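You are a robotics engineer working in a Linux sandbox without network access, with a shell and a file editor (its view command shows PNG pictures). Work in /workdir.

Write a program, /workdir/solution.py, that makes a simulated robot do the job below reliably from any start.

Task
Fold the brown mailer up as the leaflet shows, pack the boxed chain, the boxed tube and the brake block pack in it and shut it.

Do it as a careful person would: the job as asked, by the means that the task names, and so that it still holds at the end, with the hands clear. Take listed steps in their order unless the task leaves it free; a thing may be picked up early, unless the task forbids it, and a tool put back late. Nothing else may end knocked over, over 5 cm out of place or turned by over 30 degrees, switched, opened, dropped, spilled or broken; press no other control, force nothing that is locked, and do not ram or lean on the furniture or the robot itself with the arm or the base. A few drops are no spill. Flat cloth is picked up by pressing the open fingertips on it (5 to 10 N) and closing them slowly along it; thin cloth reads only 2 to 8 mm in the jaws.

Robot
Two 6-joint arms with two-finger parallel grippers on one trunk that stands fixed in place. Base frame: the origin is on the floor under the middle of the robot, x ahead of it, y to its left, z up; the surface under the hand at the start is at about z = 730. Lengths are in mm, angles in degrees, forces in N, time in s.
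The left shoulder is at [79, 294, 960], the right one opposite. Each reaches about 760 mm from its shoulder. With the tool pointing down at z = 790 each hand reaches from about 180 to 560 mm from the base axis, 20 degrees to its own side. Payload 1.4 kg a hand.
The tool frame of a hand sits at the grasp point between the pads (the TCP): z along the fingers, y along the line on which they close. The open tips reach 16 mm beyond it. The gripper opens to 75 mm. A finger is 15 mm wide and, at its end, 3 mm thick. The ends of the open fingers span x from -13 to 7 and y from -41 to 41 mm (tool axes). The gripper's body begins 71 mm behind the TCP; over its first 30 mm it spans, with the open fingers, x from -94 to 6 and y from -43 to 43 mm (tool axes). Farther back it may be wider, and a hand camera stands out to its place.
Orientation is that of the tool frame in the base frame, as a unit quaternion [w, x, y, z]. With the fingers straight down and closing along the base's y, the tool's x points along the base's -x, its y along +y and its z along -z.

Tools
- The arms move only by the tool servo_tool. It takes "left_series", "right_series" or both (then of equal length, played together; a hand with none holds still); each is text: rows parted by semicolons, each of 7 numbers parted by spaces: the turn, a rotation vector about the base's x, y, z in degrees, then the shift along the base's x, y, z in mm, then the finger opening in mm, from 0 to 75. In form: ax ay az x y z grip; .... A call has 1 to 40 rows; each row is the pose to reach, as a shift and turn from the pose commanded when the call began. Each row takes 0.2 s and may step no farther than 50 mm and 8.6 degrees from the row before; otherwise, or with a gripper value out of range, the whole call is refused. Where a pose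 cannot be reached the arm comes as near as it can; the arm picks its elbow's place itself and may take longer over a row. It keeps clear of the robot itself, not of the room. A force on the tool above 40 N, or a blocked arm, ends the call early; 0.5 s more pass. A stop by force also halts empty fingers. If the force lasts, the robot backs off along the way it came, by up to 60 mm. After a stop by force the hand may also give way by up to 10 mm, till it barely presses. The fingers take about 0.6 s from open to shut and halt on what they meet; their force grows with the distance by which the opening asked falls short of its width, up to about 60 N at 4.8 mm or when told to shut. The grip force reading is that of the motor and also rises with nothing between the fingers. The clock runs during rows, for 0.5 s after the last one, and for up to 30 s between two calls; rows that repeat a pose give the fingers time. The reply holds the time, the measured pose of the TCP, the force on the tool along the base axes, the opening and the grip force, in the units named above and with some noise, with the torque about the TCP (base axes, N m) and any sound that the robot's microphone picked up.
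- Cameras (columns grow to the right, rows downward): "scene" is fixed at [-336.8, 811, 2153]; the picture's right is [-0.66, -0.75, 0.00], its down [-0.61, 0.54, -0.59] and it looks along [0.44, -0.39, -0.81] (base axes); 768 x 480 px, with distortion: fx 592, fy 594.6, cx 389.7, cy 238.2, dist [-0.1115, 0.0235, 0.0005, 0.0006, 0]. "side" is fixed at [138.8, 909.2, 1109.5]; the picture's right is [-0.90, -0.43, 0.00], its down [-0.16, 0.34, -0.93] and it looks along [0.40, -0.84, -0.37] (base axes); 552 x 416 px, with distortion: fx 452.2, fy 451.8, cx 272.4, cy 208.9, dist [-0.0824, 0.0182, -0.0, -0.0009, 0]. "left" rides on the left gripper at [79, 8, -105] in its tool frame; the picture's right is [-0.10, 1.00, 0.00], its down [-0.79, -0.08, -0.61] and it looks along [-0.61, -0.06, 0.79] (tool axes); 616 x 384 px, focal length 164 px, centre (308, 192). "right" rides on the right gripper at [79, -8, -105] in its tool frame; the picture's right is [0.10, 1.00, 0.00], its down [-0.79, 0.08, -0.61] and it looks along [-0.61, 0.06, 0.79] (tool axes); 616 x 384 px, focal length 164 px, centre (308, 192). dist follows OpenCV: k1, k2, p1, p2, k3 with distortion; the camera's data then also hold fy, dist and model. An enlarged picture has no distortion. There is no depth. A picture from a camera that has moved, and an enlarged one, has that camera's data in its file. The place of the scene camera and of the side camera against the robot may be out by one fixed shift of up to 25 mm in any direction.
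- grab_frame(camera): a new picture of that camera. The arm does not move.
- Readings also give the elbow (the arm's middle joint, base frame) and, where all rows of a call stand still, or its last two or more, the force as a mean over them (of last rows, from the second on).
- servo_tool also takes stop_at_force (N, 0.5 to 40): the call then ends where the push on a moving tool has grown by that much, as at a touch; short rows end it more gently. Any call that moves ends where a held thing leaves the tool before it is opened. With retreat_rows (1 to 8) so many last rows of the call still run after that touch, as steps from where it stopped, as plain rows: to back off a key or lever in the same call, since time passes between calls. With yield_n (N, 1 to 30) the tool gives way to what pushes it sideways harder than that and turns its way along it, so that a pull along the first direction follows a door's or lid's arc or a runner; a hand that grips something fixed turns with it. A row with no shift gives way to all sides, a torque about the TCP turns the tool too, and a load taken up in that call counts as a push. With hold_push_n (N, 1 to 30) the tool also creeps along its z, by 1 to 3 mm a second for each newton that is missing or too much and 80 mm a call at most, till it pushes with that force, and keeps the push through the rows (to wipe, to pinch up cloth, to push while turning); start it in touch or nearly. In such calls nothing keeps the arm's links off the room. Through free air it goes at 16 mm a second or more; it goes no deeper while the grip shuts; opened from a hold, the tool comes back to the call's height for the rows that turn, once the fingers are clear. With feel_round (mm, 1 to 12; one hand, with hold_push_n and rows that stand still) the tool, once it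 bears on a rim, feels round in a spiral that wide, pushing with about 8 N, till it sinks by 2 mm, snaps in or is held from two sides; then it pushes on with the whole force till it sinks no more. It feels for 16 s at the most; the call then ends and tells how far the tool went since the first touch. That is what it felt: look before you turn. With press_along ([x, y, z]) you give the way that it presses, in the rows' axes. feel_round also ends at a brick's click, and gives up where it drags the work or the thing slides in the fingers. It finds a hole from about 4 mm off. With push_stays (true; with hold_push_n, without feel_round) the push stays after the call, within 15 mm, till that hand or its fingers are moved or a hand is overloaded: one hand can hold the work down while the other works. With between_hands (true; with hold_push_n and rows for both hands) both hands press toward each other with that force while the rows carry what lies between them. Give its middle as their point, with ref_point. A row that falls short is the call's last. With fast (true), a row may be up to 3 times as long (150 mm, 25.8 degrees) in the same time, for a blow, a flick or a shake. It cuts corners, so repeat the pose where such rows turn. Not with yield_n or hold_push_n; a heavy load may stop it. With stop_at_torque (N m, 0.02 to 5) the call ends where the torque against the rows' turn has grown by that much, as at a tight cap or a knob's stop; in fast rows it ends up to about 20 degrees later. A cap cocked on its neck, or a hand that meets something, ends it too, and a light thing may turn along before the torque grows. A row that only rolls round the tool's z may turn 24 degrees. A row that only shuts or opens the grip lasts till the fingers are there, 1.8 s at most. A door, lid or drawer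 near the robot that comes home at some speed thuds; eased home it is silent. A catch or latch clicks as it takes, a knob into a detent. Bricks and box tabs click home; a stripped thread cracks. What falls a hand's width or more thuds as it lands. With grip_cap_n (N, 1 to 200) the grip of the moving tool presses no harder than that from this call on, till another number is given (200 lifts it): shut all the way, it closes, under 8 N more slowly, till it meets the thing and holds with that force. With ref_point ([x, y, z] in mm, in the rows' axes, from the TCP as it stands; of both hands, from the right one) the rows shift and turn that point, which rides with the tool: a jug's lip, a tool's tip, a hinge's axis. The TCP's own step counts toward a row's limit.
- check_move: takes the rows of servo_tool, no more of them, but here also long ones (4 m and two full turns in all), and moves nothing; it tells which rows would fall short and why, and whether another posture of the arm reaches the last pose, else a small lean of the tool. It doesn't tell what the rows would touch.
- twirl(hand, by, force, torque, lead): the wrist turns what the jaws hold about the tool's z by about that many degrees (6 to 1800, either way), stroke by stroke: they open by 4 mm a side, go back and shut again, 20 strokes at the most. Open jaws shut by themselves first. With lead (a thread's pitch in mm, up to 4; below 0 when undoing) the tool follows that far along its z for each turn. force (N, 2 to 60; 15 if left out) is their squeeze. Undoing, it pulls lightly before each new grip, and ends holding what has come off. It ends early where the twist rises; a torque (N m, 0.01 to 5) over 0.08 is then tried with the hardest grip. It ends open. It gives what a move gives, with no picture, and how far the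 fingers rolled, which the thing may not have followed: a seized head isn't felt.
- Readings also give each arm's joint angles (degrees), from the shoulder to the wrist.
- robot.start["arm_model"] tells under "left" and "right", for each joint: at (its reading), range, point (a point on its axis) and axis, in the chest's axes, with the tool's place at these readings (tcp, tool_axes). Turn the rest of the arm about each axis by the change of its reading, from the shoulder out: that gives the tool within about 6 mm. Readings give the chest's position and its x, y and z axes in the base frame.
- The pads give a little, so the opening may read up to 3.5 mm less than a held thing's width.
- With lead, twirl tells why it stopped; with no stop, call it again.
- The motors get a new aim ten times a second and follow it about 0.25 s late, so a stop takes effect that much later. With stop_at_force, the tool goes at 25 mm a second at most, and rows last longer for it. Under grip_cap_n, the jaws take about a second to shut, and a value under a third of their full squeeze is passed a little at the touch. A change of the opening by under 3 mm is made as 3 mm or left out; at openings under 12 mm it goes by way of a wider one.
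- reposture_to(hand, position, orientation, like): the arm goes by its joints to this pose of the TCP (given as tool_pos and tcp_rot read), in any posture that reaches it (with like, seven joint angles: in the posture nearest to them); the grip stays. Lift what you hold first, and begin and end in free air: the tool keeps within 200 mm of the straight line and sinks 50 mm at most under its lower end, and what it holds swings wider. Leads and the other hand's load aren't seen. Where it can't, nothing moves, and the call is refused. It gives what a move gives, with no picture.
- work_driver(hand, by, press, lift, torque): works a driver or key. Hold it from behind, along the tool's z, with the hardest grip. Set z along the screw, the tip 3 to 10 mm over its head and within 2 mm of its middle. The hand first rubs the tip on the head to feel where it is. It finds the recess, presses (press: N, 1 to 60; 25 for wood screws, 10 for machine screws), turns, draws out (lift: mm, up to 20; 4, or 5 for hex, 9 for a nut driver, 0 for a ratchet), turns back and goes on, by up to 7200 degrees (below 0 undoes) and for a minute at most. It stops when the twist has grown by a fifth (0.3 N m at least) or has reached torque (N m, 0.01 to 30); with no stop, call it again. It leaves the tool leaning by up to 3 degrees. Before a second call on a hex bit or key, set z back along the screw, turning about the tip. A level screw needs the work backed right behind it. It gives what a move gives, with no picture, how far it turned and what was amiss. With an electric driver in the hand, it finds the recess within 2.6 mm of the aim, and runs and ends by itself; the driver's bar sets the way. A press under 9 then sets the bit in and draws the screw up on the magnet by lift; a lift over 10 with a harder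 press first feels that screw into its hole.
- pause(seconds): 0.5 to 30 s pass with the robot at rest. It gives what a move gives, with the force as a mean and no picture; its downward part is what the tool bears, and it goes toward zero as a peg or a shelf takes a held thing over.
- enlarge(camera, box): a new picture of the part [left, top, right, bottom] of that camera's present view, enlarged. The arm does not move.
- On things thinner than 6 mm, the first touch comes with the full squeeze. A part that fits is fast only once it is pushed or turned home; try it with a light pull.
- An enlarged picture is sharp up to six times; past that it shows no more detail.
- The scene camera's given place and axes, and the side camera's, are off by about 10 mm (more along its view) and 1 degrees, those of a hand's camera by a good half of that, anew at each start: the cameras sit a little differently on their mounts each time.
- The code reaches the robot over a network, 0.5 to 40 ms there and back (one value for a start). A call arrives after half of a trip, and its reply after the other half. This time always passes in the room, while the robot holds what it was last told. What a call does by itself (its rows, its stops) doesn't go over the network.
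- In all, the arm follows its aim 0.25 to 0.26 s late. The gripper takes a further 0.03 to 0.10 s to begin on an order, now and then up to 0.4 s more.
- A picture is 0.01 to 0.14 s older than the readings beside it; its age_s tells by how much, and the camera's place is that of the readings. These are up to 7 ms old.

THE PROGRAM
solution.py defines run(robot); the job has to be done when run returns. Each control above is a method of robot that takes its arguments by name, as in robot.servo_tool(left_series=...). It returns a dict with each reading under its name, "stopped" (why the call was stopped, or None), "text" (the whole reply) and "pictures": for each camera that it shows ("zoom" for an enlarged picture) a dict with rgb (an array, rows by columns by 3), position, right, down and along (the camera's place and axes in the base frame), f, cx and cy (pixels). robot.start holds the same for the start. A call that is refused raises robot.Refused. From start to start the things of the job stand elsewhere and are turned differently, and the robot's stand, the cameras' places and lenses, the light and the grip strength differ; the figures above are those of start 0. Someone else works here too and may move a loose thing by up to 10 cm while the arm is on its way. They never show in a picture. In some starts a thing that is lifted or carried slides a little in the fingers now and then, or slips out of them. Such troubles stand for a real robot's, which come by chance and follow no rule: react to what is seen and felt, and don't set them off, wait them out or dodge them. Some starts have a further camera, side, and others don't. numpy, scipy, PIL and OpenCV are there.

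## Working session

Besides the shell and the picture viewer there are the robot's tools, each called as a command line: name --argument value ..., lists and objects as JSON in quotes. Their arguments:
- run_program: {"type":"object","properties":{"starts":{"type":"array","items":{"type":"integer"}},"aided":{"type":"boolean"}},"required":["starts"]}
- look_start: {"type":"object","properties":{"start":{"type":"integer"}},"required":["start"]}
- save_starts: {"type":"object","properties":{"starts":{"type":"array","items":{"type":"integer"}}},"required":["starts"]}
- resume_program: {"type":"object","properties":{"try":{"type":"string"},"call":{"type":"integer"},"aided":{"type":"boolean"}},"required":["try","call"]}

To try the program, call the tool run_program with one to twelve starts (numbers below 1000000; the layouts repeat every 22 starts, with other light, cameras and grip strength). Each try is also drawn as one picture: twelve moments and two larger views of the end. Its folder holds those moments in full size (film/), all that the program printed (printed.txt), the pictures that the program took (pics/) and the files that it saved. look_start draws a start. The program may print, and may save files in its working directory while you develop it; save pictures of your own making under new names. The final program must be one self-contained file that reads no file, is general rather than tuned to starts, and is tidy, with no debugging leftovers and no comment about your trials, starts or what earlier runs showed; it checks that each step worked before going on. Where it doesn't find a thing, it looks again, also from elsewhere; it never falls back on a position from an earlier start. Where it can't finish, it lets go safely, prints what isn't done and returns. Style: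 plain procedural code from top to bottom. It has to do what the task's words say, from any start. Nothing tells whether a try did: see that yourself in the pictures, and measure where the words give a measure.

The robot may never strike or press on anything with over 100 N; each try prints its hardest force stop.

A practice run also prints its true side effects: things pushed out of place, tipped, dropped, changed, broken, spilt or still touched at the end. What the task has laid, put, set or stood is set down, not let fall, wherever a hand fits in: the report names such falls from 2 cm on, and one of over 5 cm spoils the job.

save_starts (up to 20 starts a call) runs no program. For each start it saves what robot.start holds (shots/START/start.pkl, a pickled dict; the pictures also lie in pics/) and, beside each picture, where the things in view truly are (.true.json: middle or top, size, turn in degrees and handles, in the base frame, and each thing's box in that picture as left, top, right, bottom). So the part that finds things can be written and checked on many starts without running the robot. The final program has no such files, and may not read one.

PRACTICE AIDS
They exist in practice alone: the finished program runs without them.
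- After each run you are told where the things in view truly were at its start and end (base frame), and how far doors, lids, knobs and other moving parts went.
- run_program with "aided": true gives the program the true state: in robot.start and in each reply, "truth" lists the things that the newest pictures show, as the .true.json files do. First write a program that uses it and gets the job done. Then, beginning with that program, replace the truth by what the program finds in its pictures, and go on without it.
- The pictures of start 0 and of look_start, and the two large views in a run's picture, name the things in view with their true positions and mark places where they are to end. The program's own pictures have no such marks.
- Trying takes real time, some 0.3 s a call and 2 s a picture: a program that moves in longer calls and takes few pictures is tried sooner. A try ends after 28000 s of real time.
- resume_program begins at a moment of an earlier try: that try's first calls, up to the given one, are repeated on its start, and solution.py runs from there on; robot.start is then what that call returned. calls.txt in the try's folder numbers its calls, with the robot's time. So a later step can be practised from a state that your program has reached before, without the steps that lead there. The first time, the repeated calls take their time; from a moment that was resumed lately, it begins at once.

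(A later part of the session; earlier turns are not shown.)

```bash
cd /workdir && ls && wc -l src/*.py
```

```text
exp
old
pics
runs
shots
solution.py
src
start0
tools
v
   79 src/a_base.py
  276 src/b_arm.py
  148 src/c_blank.py
  288 src/d_see.py
  106 src/e_look.py
  324 src/f_crease.py
  155 src/g_walls.py
  255 src/h_pack.py
  148 src/i_lid.py
   25 src/j_run.py
  171 src/z_dev.py
 1975 total
```

```bash
cd /workdir && cat src/a_base.py src/b_arm.py
```

```text
import contextlib
import re
from itertools import product

import numpy as np
import cv2
from scipy.ndimage import gaussian_filter1d
from scipy.optimize import least_squares
from scipy.spatial.transform import Rotation

LEFT, RIGHT = HANDS = ("left", "right")
TABLE = 730.0
TIP = np.array([0.0, 0.0, 16.0])
UP = np.array([0.0, 0.0, 1.0])
DOWN = np.diag([-1.0, 1.0, -1.0])
S = {}


def vec(*a):
    return np.array(a, float)


def unit(a):
    return np.asarray(a, float) / np.linalg.norm(a)


def turn(axis, degrees):
    return Rotation.from_rotvec(unit(axis) * np.radians(degrees)).as_matrix()


def rotvec(R):
    return np.degrees(Rotation.from_matrix(R).as_rotvec())


def from_rotvec(degrees):
    return Rotation.from_rotvec(np.radians(degrees)).as_matrix()


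def frame(p, R=np.eye(3)):
    T = np.eye(4)
    T[:3, :3], T[:3, 3] = R, p
    return T


def inv(T):
    return frame(-T[:3, :3].T @ T[:3, 3], T[:3, :3].T)


def apply(T, points):
    return np.asarray(points, float) @ T[:3, :3].T + T[:3, 3]


def axes(z, x):
    """Tool axes with the fingers along z and the camera's side toward x."""
    z = unit(z)
    y = unit(np.cross(z, x))
    return np.column_stack([np.cross(y, z), y, z])


def between(A, B, s):
    R = from_rotvec(s * rotvec(B[:3, :3] @ A[:3, :3].T)) @ A[:3, :3]
    return frame(A[:3, 3] + s * (B[:3, 3] - A[:3, 3]), R)


def sin(degrees):
    return np.sin(np.radians(degrees))


def cos(degrees):
    return np.cos(np.radians(degrees))


def other(hand):
    return HANDS[hand == "left"]


def need(done, what):
    if not done:
        raise RuntimeError(what)
# ---------------------------------------------------------------- the arms
# Every pose is that of the point between the fingertips. S["x"] holds all that is estimated from pictures:
# each arm's errors (6 joints, 6 of the camera's mount, 3 of its foot), the mailer's place and its folds.
PART = {"left": slice(0, 15), "right": slice(15, 30), "box": slice(30, 33), "folds": slice(33, 49),
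        "play": slice(49, 55)}
STIFFNESS = np.array([300.0, 300.0, 300.0, 12.0, 11.0, 10.0])
SQUARE = np.array([0.0, 0.0, 90.0, 90.0, 90.0, 0.0])
BULGES = np.array([(x, s * y, z, 1.0) for s in (-1, 1) for x, y, z in (  # of the camera, the wrist and the gripper
    (102, 30, -132), (-43, 35, -200), (-5, 58, -75), (-80, 58, -75), (6, 43, -117), (-94, 43, -117))])
WRIST_LAG = np.array([0.0, 0.0, 0.0, 0.13, 0.13, 0.13])


def arm_chain(model, chest):
    keep = [0, 1, 3, 4, 5, 6]
    chain = {key: np.array(model[key], float)[keep] for key in ("at", "range", "point", "axis")}
    chain["point"] = chain["point"] + chest
    R = Rotation.from_matrix(np.array(model["tool_axes"], float).T).as_matrix()
    chain["tip"] = frame(np.array(model["tcp"]) + chest, R) @ frame(TIP)
    chain["cross"] = [np.cross(np.eye(3), unit(a)) for a in chain["axis"]]
    tip, points, directions = forward(chain, SQUARE)
    chain["knots"] = [*points[:4], vec(*points[5, :2], points[4, 2])]
    chain["wrist"] = apply(inv(tip), chain["knots"][4])
    chain["sense"] = np.sign(directions.sum(1))
    return chain


def forward(chain, q):
    """The fingertips' pose at joint angles q, with each joint's point and axis."""
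    R, p = np.eye(3), np.zeros(3)
    points, directions = [], []
    for K, point, axis, a in zip(chain["cross"], chain["point"], chain["axis"], np.radians(q - chain["at"])):
        points.append(R @ point + p)
        directions.append(R @ axis)
        R = R @ (np.eye(3) + np.sin(a) * K + (1 - np.cos(a)) * K @ K)
        p = points[-1] - R @ point
    return frame(p, R) @ chain["tip"], np.array(points), np.array(directions)


def inverse(chain, T):
    """Joint angles for a pose, or an array of poses, and how far each lies out of the arm's stretch (mm)."""
    foot, shoulder, elbow, knuckle, wrist = chain["knots"]
    upper, lower = np.linalg.norm(elbow - shoulder), np.linalg.norm(knuckle - elbow)
    x, z = T[..., :3, 0], T[..., :3, 2]
    centre = T[..., :3, 3] + T[..., :3, :3] @ chain["wrist"] - foot
    swing = np.arctan2(centre[..., 1], centre[..., 0])

    def split(v):
        """A vector's part in the arm's plane, as a complex number, and its part across."""
        flat = (v[..., 0] + 1j * v[..., 1]) * np.exp(-1j * swing)
        return flat.real + 1j * v[..., 2], flat.imag

    (z_in, z_across), (x_in, x_across) = split(z), split(x)
    way = np.exp(1j * np.angle(z_in))
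    span = split(centre)[0] - complex(*(shoulder - foot)[::2]) - (knuckle - wrist)[2] * way
    length = np.clip(np.abs(span), 30, upper + lower - 0.01)
    first = np.angle(span) + np.arccos((upper ** 2 + length ** 2 - lower ** 2) / (2 * upper * length))
    second = np.angle((span - upper * np.exp(1j * first)) / complex(*(knuckle - elbow)[::2]))
    x_in = x_in / way
    roll = np.arctan2(x_in.real * z_across - x_across * np.abs(z_in), -x_in.imag)
    turns = [swing, np.pi / 2 - first, first - np.pi / 2 - second, second - np.angle(1j * way),
             np.arcsin(z_across.clip(-1, 1)), roll]
    return SQUARE + chain["sense"] * np.degrees(np.stack(turns, -1)), np.abs(np.abs(span) - length)


def real(hand, q, x=None):
    """Where the fingertips truly are when the motors read q."""
    error = (S["x"] if x is None else x)[PART[hand]]
    return frame(error[12:]) @ forward(S[hand]["chain"], q + error[:6])[0]


def off_stand(T):
    """How far the hand keeps from the robot's own stand in a pose, or an array of poses."""
    x, y, z, _ = np.moveaxis(np.asarray(T) @ BULGES.T, -2, 0)
    return np.minimum(np.maximum(x - 167, z - 868), np.maximum(np.hypot(x - 60, abs(y) - 300) - 75, z - 1030)).min(-1)


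def motors(hand, T):
    """Motor angles for true poses, and the room left to the joints' ends and the stand (below 0: out of reach)."""
    chain, error = S[hand]["chain"], S["x"][PART[hand]]
    q, short = inverse(chain, frame(-error[12:]) @ np.asarray(T))
    q = q - error[:6]
    low, high = chain["range"].T.copy()
    low[2], high[2] = 32, 162
    return q, np.minimum(np.minimum(q - low, high - q).min(-1) - short, off_stand(T))


def kept_off_stand(hand, T):
    """A pose shifted away from the stand if it is too near, truly or by the motors' readings."""
    gap = off_stand([T, forward(S[hand]["chain"], motors(hand, T)[0])[0]]).min()
    return frame(np.clip(8 - gap, 0, 25) * vec(1, 0, 1)) @ T


def pushing(hand, T, force, at=(0, 0, 0)):
    """The pose to aim at so that the soft joints leave the hand at T, exerting this force at a point of it."""
    q, _ = motors(hand, T)
    tip, points, directions = forward(S[hand]["chain"], q + S["x"][PART[hand]][:6])
    torque = np.cross(directions, apply(tip, at) - points) @ force / 1000
    return real(hand, q + np.degrees(torque / STIFFNESS))


def note(reply):
    """Keep the newest readings; tells why the call ended early, if it did."""
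    why = reply.get("stopped") or next((reply[key] for key in reply if "out of reach" in key), None)
    for hand in HANDS:
        if hand + "_tool_pos" in reply:
            w, x, y, z = reply[hand + "_tcp_rot"]
            told = frame(reply[hand + "_tool_pos"], Rotation.from_quat([x, y, z, w]).as_matrix()) @ frame(TIP)
            arm = S[hand]
            arm["joints"] = inverse(arm["chain"], told)[0]
            arm["force"] = np.array(reply[hand + "_force"], float)
            arm["squeeze"] = reply[hand + "_grasp_force"]
            arm["width"] = reply[hand + "_width"]
            if why:
                arm["sent"] = arm["joints"]
    S["clicks"] += str(reply.get("heard")).count("click")
    return why


def pose(hand):
    return real(hand, S[hand]["joints"])


def aim(hand):
    return real(hand, S[hand]["sent"])


def begin(robot):
    arm = [2.5] * 6 + [5.0] * 3 + [0.5] * 3 + [5.0, 5.0, 3.0]
    S.clear()
    S.update(robot=robot, clicks=0, x=np.zeros(55), doubt=np.diag(np.r_[arm, arm, np.zeros(25)] ** 2))
    for hand in HANDS:
        S[hand] = {"chain": arm_chain(robot.start["arm_model"][hand], np.array(robot.start["chest position"]))}
    note(robot.start)
    for hand in HANDS:
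        S[hand].update(sent=S[hand]["joints"], grip=S[hand]["width"], seen=False, holding=False, load=())


def play(hand, rows, **options):
    """Send rows of (pose, opening) to an arm."""
    arm, first = S[hand], 0
    joints, room = motors(hand, [kept_off_stand(hand, T) for T, _ in rows])
    if room.min() < min(motors(hand, aim(hand))[1], 0) - 2:
        raise RuntimeError(f"the {hand} hand does not reach {rows[room.argmin()][0][:3, 3].round()}")
    while first < len(rows):
        start = forward(arm["chain"], arm["sent"])[0] @ frame(-TIP)
        path, lines = [arm["sent"], *joints[first:first + 40]], [np.zeros(7)]
        for i, (_, grip) in enumerate(rows[first:first + 40]):
            lead = WRIST_LAG * (path[i + 2] - path[i]) / 0.4 if i + 2 < len(path) else 0
            tcp = forward(arm["chain"], path[i + 1] + lead)[0] @ frame(-TIP)
            lines.append([*rotvec(tcp[:3, :3] @ start[:3, :3].T), *(tcp[:3, 3] - start[:3, 3]), np.clip(grip, 0, 75)])
        series = {hand + "_series": ";".join(" ".join(f"{n:.3f}" for n in line) for line in lines[1:])}
        if (np.linalg.norm(np.diff(lines, axis=0)[:, :6].reshape(-1, 2, 3), axis=2) > [8.4, 49]).any():
            series["fast"] = True
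        try:
            reply, partner = S["robot"].servo_tool(**series, **options), aim(other(hand))
        except S["robot"].Refused as refusal:
            raise RuntimeError(str(refusal)) from refusal
        arm.update(sent=path[-1], grip=lines[-1][6])
        why = note(reply)
        if why and S[other(hand)]["holding"] and not arm["holding"]:  # a stop takes the push off both hands
            move(other(hand), [partner], rest=1)
        let_go = re.search(r"row (\d+).*left the tool", str(why))
        need(not why or let_go and not arm["holding"], why)
        first += int(let_go[1]) if let_go else 40


def move(hand, poses, speed=150, grip=None, rest=0, **options):
    """Go through the poses in straight lines, and stay for some rows."""
    grip = S[hand]["grip"] if grip is None else grip
    rows, A = [], aim(hand)
    for B in poses:
        way = np.linalg.norm(B[:3, 3] - A[:3, 3]) / (0.2 * speed)
        swing = np.linalg.norm(rotvec(B[:3, :3] @ A[:3, :3].T)) / np.clip(speed / 15, 2.0, 6.0)
        joints = np.abs(np.diff(motors(hand, [A, B])[0], axis=0)).max() / max(speed / 12, 4.0)
        n = max(1, int(np.ceil(max(way, swing, joints) - 1e-6)))
        rows += [(between(A, B, (i + 1) / n), grip) for i in range(n)]
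        A = B
    play(hand, rows + [(A, grip)] * rest, **options)


def wait(seconds):
    note(S["robot"].pause(seconds=seconds))


def place(hand, poses, **options):
    """Move, and make up for what the joints' friction leaves of the way."""
    move(hand, poses, rest=3, **options)
    if S[hand]["force"][2] < 14:
        move(hand, [poses[-1] @ inv(pose(hand)) @ aim(hand)], rest=1)


def lift_off(hand, T, height):
    """Joint angles from a pose up to a height above the table: straight up as far as that goes, then by the shoulder."""
    q, room = motors(hand, [frame(z * UP) @ T for z in np.linspace(0, max(TABLE + height - T[2, 3], 0), 8)])
    knots = list(q[:max(1, np.argmin(np.r_[room > 1, False]))])
    while real(hand, knots[-1])[2, 3] < TABLE + height - 1 and len(knots) < 40:
        knots.append(knots[-1] - [0, 2, 0, 0, 0, 0])
    return knots


def travel(hand, T, height=100, grip=None, rest=0, tries=3):
    """Go to a pose by the joints, crossing at this height above the table or as much higher as the mailer needs."""
    grip = S[hand]["grip"] if grip is None else grip
    for height in np.arange(height, 300, 20):
        up, down = lift_off(hand, aim(hand), height), lift_off(hand, T, height)
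        if clearance([real(hand, q) for q in np.linspace(up[-1], down[-1], 24)], grip, S[hand]["load"]) > 12:
            break
    knots = np.array(up + down[::-1])
    way = np.r_[0, np.cumsum(np.abs(np.diff(knots, axis=0) / [5, 5, 7, 9, 10, 14]).max(1))]
    steps = np.linspace(0, way[-1], int(way[-1]) + 3)[1:]
    path = np.column_stack([np.interp(steps, way, column) for column in knots.T])
    try:
        play(hand, [(real(hand, q), grip) for q in path] + [(T, grip)] * rest)
    except RuntimeError as trouble:
        need(tries > 1 and "robot's body" in str(trouble), trouble)
        move(hand, [frame([25, 0, 20]) @ pose(hand)])
        travel(hand, T, min(height + 30, 280), grip, rest, tries - 1)


def park(hand):
    s = 1 if hand == "left" else -1
    T = frame([290, s * 420, TABLE + 200], turn(UP, s * 25) @ DOWN)
    if np.linalg.norm((aim(hand) - T)[:3, 3]) > 40:
        travel(hand, T, 190)


def in_reach(hand, poses):
    """The poses up to the first that is out of reach."""
    return poses[:np.argmin(np.r_[motors(hand, poses)[1] > 3, False])]


def drawn_back(hand, T, back):
    """A pose drawn back along the fingers, as far as the arm allows."""
    poses = [T @ frame([0, 0, -k]) for k in np.linspace(0, back, 7)]
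    return poses[np.argmin(np.r_[motors(hand, poses[1:])[1] > 0.5, False])]


def roomiest(hand, choices, poses):
    """The choice whose poses stay in reach the longest, and leave the joints the most room."""
    def room(path):
        return len(in_reach(hand, path)), min(motors(hand, in_reach(hand, path) or path)[1].min(), 25)

    return max(choices, key=lambda choice: room(poses(choice)))


def holds(hand, load=()):
    """Note that a hand has taken hold of something, and at what height."""
    S[hand].update(holding=pose(hand)[2, 3], load=load)


def holds_nothing(hand):
    S[hand].update(holding=False, load=())


def back_off(hand):
    """Set down what the hand holds, let go of it and draw the hand back."""
    lifted = S[hand]["holding"] and pose(hand)[2, 3] - S[hand]["holding"]
    holds_nothing(hand)
    if lifted > 12 and S[hand]["width"] > 1:
        with contextlib.suppress(RuntimeError):
            move(hand, [frame(-lifted * UP) @ pose(hand)], 25, stop_at_force=10)
    T, wider = pose(hand), min(S[hand]["width"] + 18, 75)
    for goal, grip in ((T, S[hand]["grip"]), (T, wider), (drawn_back(hand, T, 50), wider)):
        with contextlib.suppress(RuntimeError):
            move(hand, [goal], 60, grip, 1, grip_cap_n=200)


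def insist(step, recover, tries=3):
    """Do a step; where it fails, recover and try again."""
    for _ in range(tries - 1):
        try:
            return step()
        except RuntimeError as trouble:
            print(f"once more: {trouble}")
            recover()
    return step()
```

```bash
cd /workdir && cat src/c_blank.py src/e_look.py
```

```text
# ---------------------------------------------------------------- the mailer's shape
# Flat coordinates: u along its length, v toward the lid, and the card's middle at height 0.
HALF_CARD = 1.5


def cut_pattern():
    """Each panel's parent, a point on its crease, the way it leads from there, and its outline."""
    def both(half):
        return half + [(-u, v) for u, v in half[::-1]]
    panels = {
        "base": (None, (0, 0), (0, 1), both([(98.3, -59), (98.3, 59)])),
        "front wall": ("base", (0, -59), (0, -1), both([(95, -59), (95, -120.5)])),
        "back wall": ("base", (0, 59), (0, 1), both([(95, 59), (95, 120)])),
        "lid": ("back wall", (0, 120), (0, 1), both([(87.4, 120), (87.4, 234.3)])),
        "tuck flap": ("lid", (0, 234.3), (0, 1), both([(82.3, 234.3), (82.3, 268), (75.5, 282), (62, 288.5)]))}
    ear = [(95, 62), (146.5, 62), (150, 65.5), (150, 102), (126, 116), (95, 118)]
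    wing = [(87.4, 122.5), (97, 124), (108, 131), (120, 143.5), (139, 172), (139, 210), (87.4, 227)]
    for side, s in (("left", -1), ("right", 1)):
        for name, parent, crease, outline in (
                ("front ear", "front wall", 95, [(u, -v) for u, v in ear]),
                ("back ear", "back wall", 95, ear),
                ("outer wall", "base", 98.3, [(98.3, -60), (159.3, -60.5), (159.3, 60.5), (98.3, 60)]),
                ("wall top", side + " outer wall", 159.3, [(159.3, -56), (166, -56), (166, 56), (159.3, 56)]),
                ("inner wall", side + " wall top", 166, [(166, -56), (225.3, -53.5), (225.3, 53.5), (166, 56)]),
                ("lid wing", "lid", 87.4, wing)):
            panels[f"{side} {name}"] = (parent, (s * crease, 0), (s, 0), [(s * u, v) for u, v in outline])
    return {name: (parent, vec(*point, 0), vec(*way, 0), np.array(outline, float))
            for name, (parent, point, way, outline) in panels.items()}


PANELS = cut_pattern()
FOLDS = list(PANELS)[1:]
EDGE, FLUTES, CREASE, SLOT = range(4)


def blank_lines():
    """Short pieces of every cut edge, row of flutes, crease and slot: panel, kind, both ends and the way out of the panel."""
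    lines = []

    def add(panel, kind, a, b, out, heights=(HALF_CARD, -HALF_CARD)):
        count = max(1, round(np.linalg.norm(b - a) / 28))
        for i in range(count):
            for z in heights:
                ends = [vec(*(a + (b - a) * (i + s) / count), z) for s in (0.08, 0.92)]
                lines.append((panel, kind, ends, vec(*out[:2], 0)))

    for i, (name, (parent, point, way, outline)) in enumerate(PANELS.items()):
        for a, b in zip(outline, np.roll(outline, -1, 0)):
            creases = [other for other, (above, p, w, _) in PANELS.items() if above and name in (other, above)
                       and abs((a - p[:2]) @ w[:2]) + abs((b - p[:2]) @ w[:2]) < 0.1]
            out = unit([b[1] - a[1], a[0] - b[0]])
            if name in creases:
                add(i, CREASE, a, b, way)
            elif not creases and np.linalg.norm(b - a) > 14:
                out *= np.sign(out @ (a - outline.mean(0)))
                add(i, EDGE, a, b, out)
                add(i, FLUTES, a, b, out, (0.2, -0.2) if abs(out[1]) > 0.75 else ())
    for u in (-92, 92):
        for v in (-31, 31):
            add(0, SLOT, vec(u, v - 11), vec(u, v + 11), vec(1, 0), [HALF_CARD])
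            for end in (-12.5, 12.5):
                add(0, EDGE, vec(u - 1.5, v + end), vec(u + 1.5, v + end), vec(0, -np.sign(end)), [HALF_CARD])
    return [np.array(column) for column in zip(*lines)]


LINE_PANEL, LINE_KIND, LINE_ENDS, LINE_OUT = blank_lines()


def on_table(x, y, yaw):
    return frame([x, y, TABLE], turn(UP, yaw))


def box_frame(x=None):
    """The middle of the mailer's base."""
    return on_table(*(S["x"] if x is None else x)[PART["box"]])


def fold(name):
    return S["x"][PART["folds"]][FOLDS.index(name)]


def hinge(name, degrees):
    _, point, way, _ = PANELS[name]
    return frame(point, turn(np.cross(way, UP), degrees)) @ frame(-point)


def panel_frames(x=None):
    """For each panel, the transform that takes its flat coordinates to where it is."""
    x = S["x"] if x is None else x
    frames = {"base": box_frame(x) @ frame(HALF_CARD * UP)}
    for name, degrees in zip(FOLDS, x[PART["folds"]]):
        frames[name] = frames[PANELS[name][0]] @ hinge(name, degrees)
    return frames


def expect(what, value, spread):
    """Start the estimate of a fold, or of the mailer's place, afresh; with no value, from where it was."""
    where = np.arange(55)[PART[what]] if what in PART else [PART["folds"].start + FOLDS.index(what)]
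    if value is not None:
        S["x"][where] = value
    S["doubt"][where, :] = 0
    S["doubt"][:, where] = 0
    S["doubt"][where, where] = np.square(spread)


def loosen(what, spread):
    """Allow for a change in the last three estimates of this part: the mailer's place, or that of an arm's foot."""
    where = np.arange(55)[PART[what]][-3:]
    S["doubt"][where, where] += np.square(spread)


def expect_moved(shift, spread):
    B = shift @ box_frame()
    expect("box", [*B[:2, 3], rotvec(B[:3, :3])[2]], spread)


def hidden(points, eye, frames):
    """Which of the points lie behind a panel, seen from the eye."""
    behind = np.zeros(len(points), bool)
    for name, F in frames.items():
        outline, local, source = PANELS[name][3], apply(inv(F), points), apply(inv(F), eye)
        crosses = local[:, 2] * source[2] < 0
        share = local[:, 2:] / np.where(crosses, local[:, 2] - source[2], 1)[:, None]
        hit = (local + share * (source - local))[:, None, :2] - outline
        side = np.roll(outline, -1, 0) - outline
        area = side[:, 0] * hit[..., 1] - side[:, 1] * hit[..., 0]
        behind |= crosses & ((area > 0).all(1) | (area < 0).all(1))
    return behind


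def hand_points(width):
    """Points on the fingers, the gripper's body and its camera."""
    points = [(x, y, -z) for x in (63, 95) for y in (-22, 22) for z in (105, 137)]
    for z, back, thick in ((0, -7, 3), (12, -17, 5), (25, -28, 8), (45, -47, 15), (68, -92, 25), (87, -94, 25)):
        half = max(width / 2 + thick, 43 * (z > 60))
        points += [(x, y, -z) for x in np.linspace(6, back, 2 - back // 25) for y in (-half, half)]
    return np.array(points + [(x, y, -117) for x in (6, -44, -94) for y in (-43, 43)])


def clearance(poses, width, load=()):
    """How near the hand, with the points of its load, comes to the mailer in these poses."""
    body = np.array([*hand_points(width), *load])
    points, least = np.vstack([apply(T, body) for T in poses]), 99.0
    for name, F in panel_frames().items():
        local, outline = apply(inv(F), points), PANELS[name][3]
        beyond = np.maximum(np.maximum(outline.min(0) - local[:, :2], local[:, :2] - outline.max(0)), 0)
        least = min(least, np.sqrt((beyond ** 2).sum(1) + local[:, 2] ** 2).min())
    return least
# ---------------------------------------------------------------- looking round
MAP_X, MAP_Y = np.arange(150, 800, 5.0), np.arange(-150, 650, 5.0)
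FROM_ABOVE = [(0, -10, 160, 10), (0, 0, 210, 20)]
AT_FRONT_EDGE = [(0, -100, 150, 15), (0, -70, 160, 12), (0, -40, 170, 10)]
FROM_FRONT = [(0, -45, 185, 5), (-20, -50, 180, 18, 0, -20), (20, -50, 200, 12, 0, 20)]
AT_LID = [(0, -35, 235, 16), (-15, -45, 225, 20, 0, -15)]
INTO_BOX = [(0, -20, 125, 22), (0, -5, 110, 28), (0, -30, 130, 30)]


def over(u, v, z, tilt=0.0, lean=0.0, roll=0.0):
    """A pose at the mailer with the camera toward its front, the hand tilted to the front and leaning to its right."""
    R = turn([0, 1, 0], lean) @ turn([1, 0, 0], tilt) @ turn(UP, roll) @ axes(-UP, [0, -1, 0])
    return box_frame() @ frame([u, v, z], R)


def facing(hand, point, distance, tilt=0.0, lean=0.0, roll=0.0):
    """A pose in reach whose camera looks at the point, from about this far and from the side of the arm's foot."""
    foot = S[hand]["chain"]["knots"][0]
    outward = unit((point - foot) * [1, 1, 0])
    R = axes(UP, outward) @ turn([0, 1, 0], -tilt) @ turn([1, 0, 0], lean) @ turn(UP, roll) @ DOWN
    tip = point - R @ (vec(79, 0, -121) + distance * vec(-0.22, 0, 0.975))
    tip[2] = max(tip[2], TABLE + 85)
    easy = vec(*(foot + (310 + 2.5 * tilt) * outward)[:2], min(tip[2], TABLE + 230))
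    poses = [frame(tip + k * (easy - tip), R) for k in np.linspace(0, 1, 21)]
    return poses[np.argmax(np.minimum(motors(hand, poses)[1], 12))]


def look(hand, views=FROM_ABOVE, folds=None, drift=(6, 6, 3)):
    """Find the mailer anew, and the given folds between their bounds, from the first view that shows them."""
    folds, grip = folds or {}, 0 if fold("back wall") > 45 else 75
    middle = apply(box_frame(), [0, 30, 20])
    for view in [*views, None, None, *views[:1], None]:
        T = over(*view) if view else facing(hand, middle, 380, np.random.uniform(5, 25), 0, np.random.uniform(-30, 30))
        if motors(hand, T)[1] < 2 or clearance([T], grip) < 10:
            continue
        travel(hand, T, 100, grip, rest=2)
        picture, before = photo(hand), box_frame()[:3, 3]
        loosen("box", drift)
        if not fit_mailer(picture, ~lines_of(folds), 108 if view else 144):
            continue
        for name, bounds in folds.items():
            scan_fold(picture, name, *bounds)
        if np.linalg.norm(box_frame()[:3, 3] - before) < 35 and (not folds or fit_mailer(picture)):
            return picture
    raise RuntimeError("the mailer is not to be seen")


def glance(hand, T, grip):
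    """Touch up the estimates from one view, on the way to the next hold."""
    if np.linalg.norm((aim(hand) - T)[:3, 3]) > 130:
        travel(hand, T, 150, grip, rest=2)
    else:
        move(hand, [T], grip=grip, rest=2)
    loosen("box", (4, 4, 2))
    fit_mailer(photo(hand), True, 36, 10)


def calibrate(hand):
    """Learn an arm's errors from views of the flat blank."""
    fits = []
    for i, view in enumerate([(330, 15, 0, 0), (240, 0, 0, 0), (240, 5, 0, 80), (250, 5, 33, 0), (240, 5, 0, -80),
                              (250, 5, -33, 0), (260, 42, 0, 0), (240, 25, 0, 40), (230, 25, 0, -40)]):
        travel(hand, facing(hand, apply(box_frame(), [0, 30, 0]), *view), 85, 75, rest=2)
        fits.append(fit_mailer(photo(hand)))
        if i and not S[hand].get("tips seen"):
            S[hand]["tips seen"] = see_fingertips(hand)
    if sum(fits) < 5 or not S[hand]["tips seen"]:
        raise RuntimeError(f"the {hand} camera does not show the blank and the fingers well")


def map_table(pictures):
    """Where the table's near edge runs, and how far each place on the table is from the things that stand on it."""
    grid = np.stack(np.meshgrid(MAP_X, MAP_Y, [TABLE], indexing="ij"), -1)[:, :, 0]
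    foreign = np.zeros(grid.shape[:2], bool)
    for picture in pictures:
        brown, green = brown_parts(picture)[:160], picture["rgb"][:160, :, 1]
        brown &= green > 0.55 * np.median(green[brown])
        rest = cv2.morphologyEx((~brown).astype(np.float32), cv2.MORPH_OPEN, np.ones((3, 3)))
        foreign |= sample(rest, project(picture, camera(picture), grid)) > 0.5
    S["edge"] = np.median((foreign * MAP_X[:, None])[MAP_X < 420][:, (MAP_Y > 100) & (MAP_Y < 450)].max(0))
    foreign[MAP_X < S["edge"] + 25] = False
    foreign = cv2.morphologyEx(foreign.astype(np.uint8), cv2.MORPH_CLOSE, np.ones((1, 31))) > 0
    S["free"] = 5 * cv2.distanceTransform((~foreign).astype(np.uint8), cv2.DIST_L2, 5)


def free_space(points):
    """The least distance from these points to the things on the table."""
    i, j = (np.searchsorted(axis[:-1], np.asarray(points)[..., k]) for k, axis in enumerate((MAP_X, MAP_Y)))
    return S["free"][i, j].min()


def survey():
    """Find the blank, learn both arms' errors from it, and map the table."""
    expect("box", [410, 150, -90], [100, 100, 50])
    park(RIGHT)
    pictures = []
    for x, tilt in ((290, -5), (400, 38)):
        travel(LEFT, frame([x, 190, TABLE + 240], turn([0, 1, 0], -tilt) @ DOWN), 190, 75, rest=2)
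        pictures.append(photo(LEFT, [0, 0, 616, 384]))
    if not any(fit_mailer(picture, True, 252, 180) for picture in pictures):
        look(LEFT, [], drift=(100, 100, 50))
    calibrate(LEFT)
    park(LEFT)
    calibrate(RIGHT)
    park(RIGHT)
    map_table(pictures)
```

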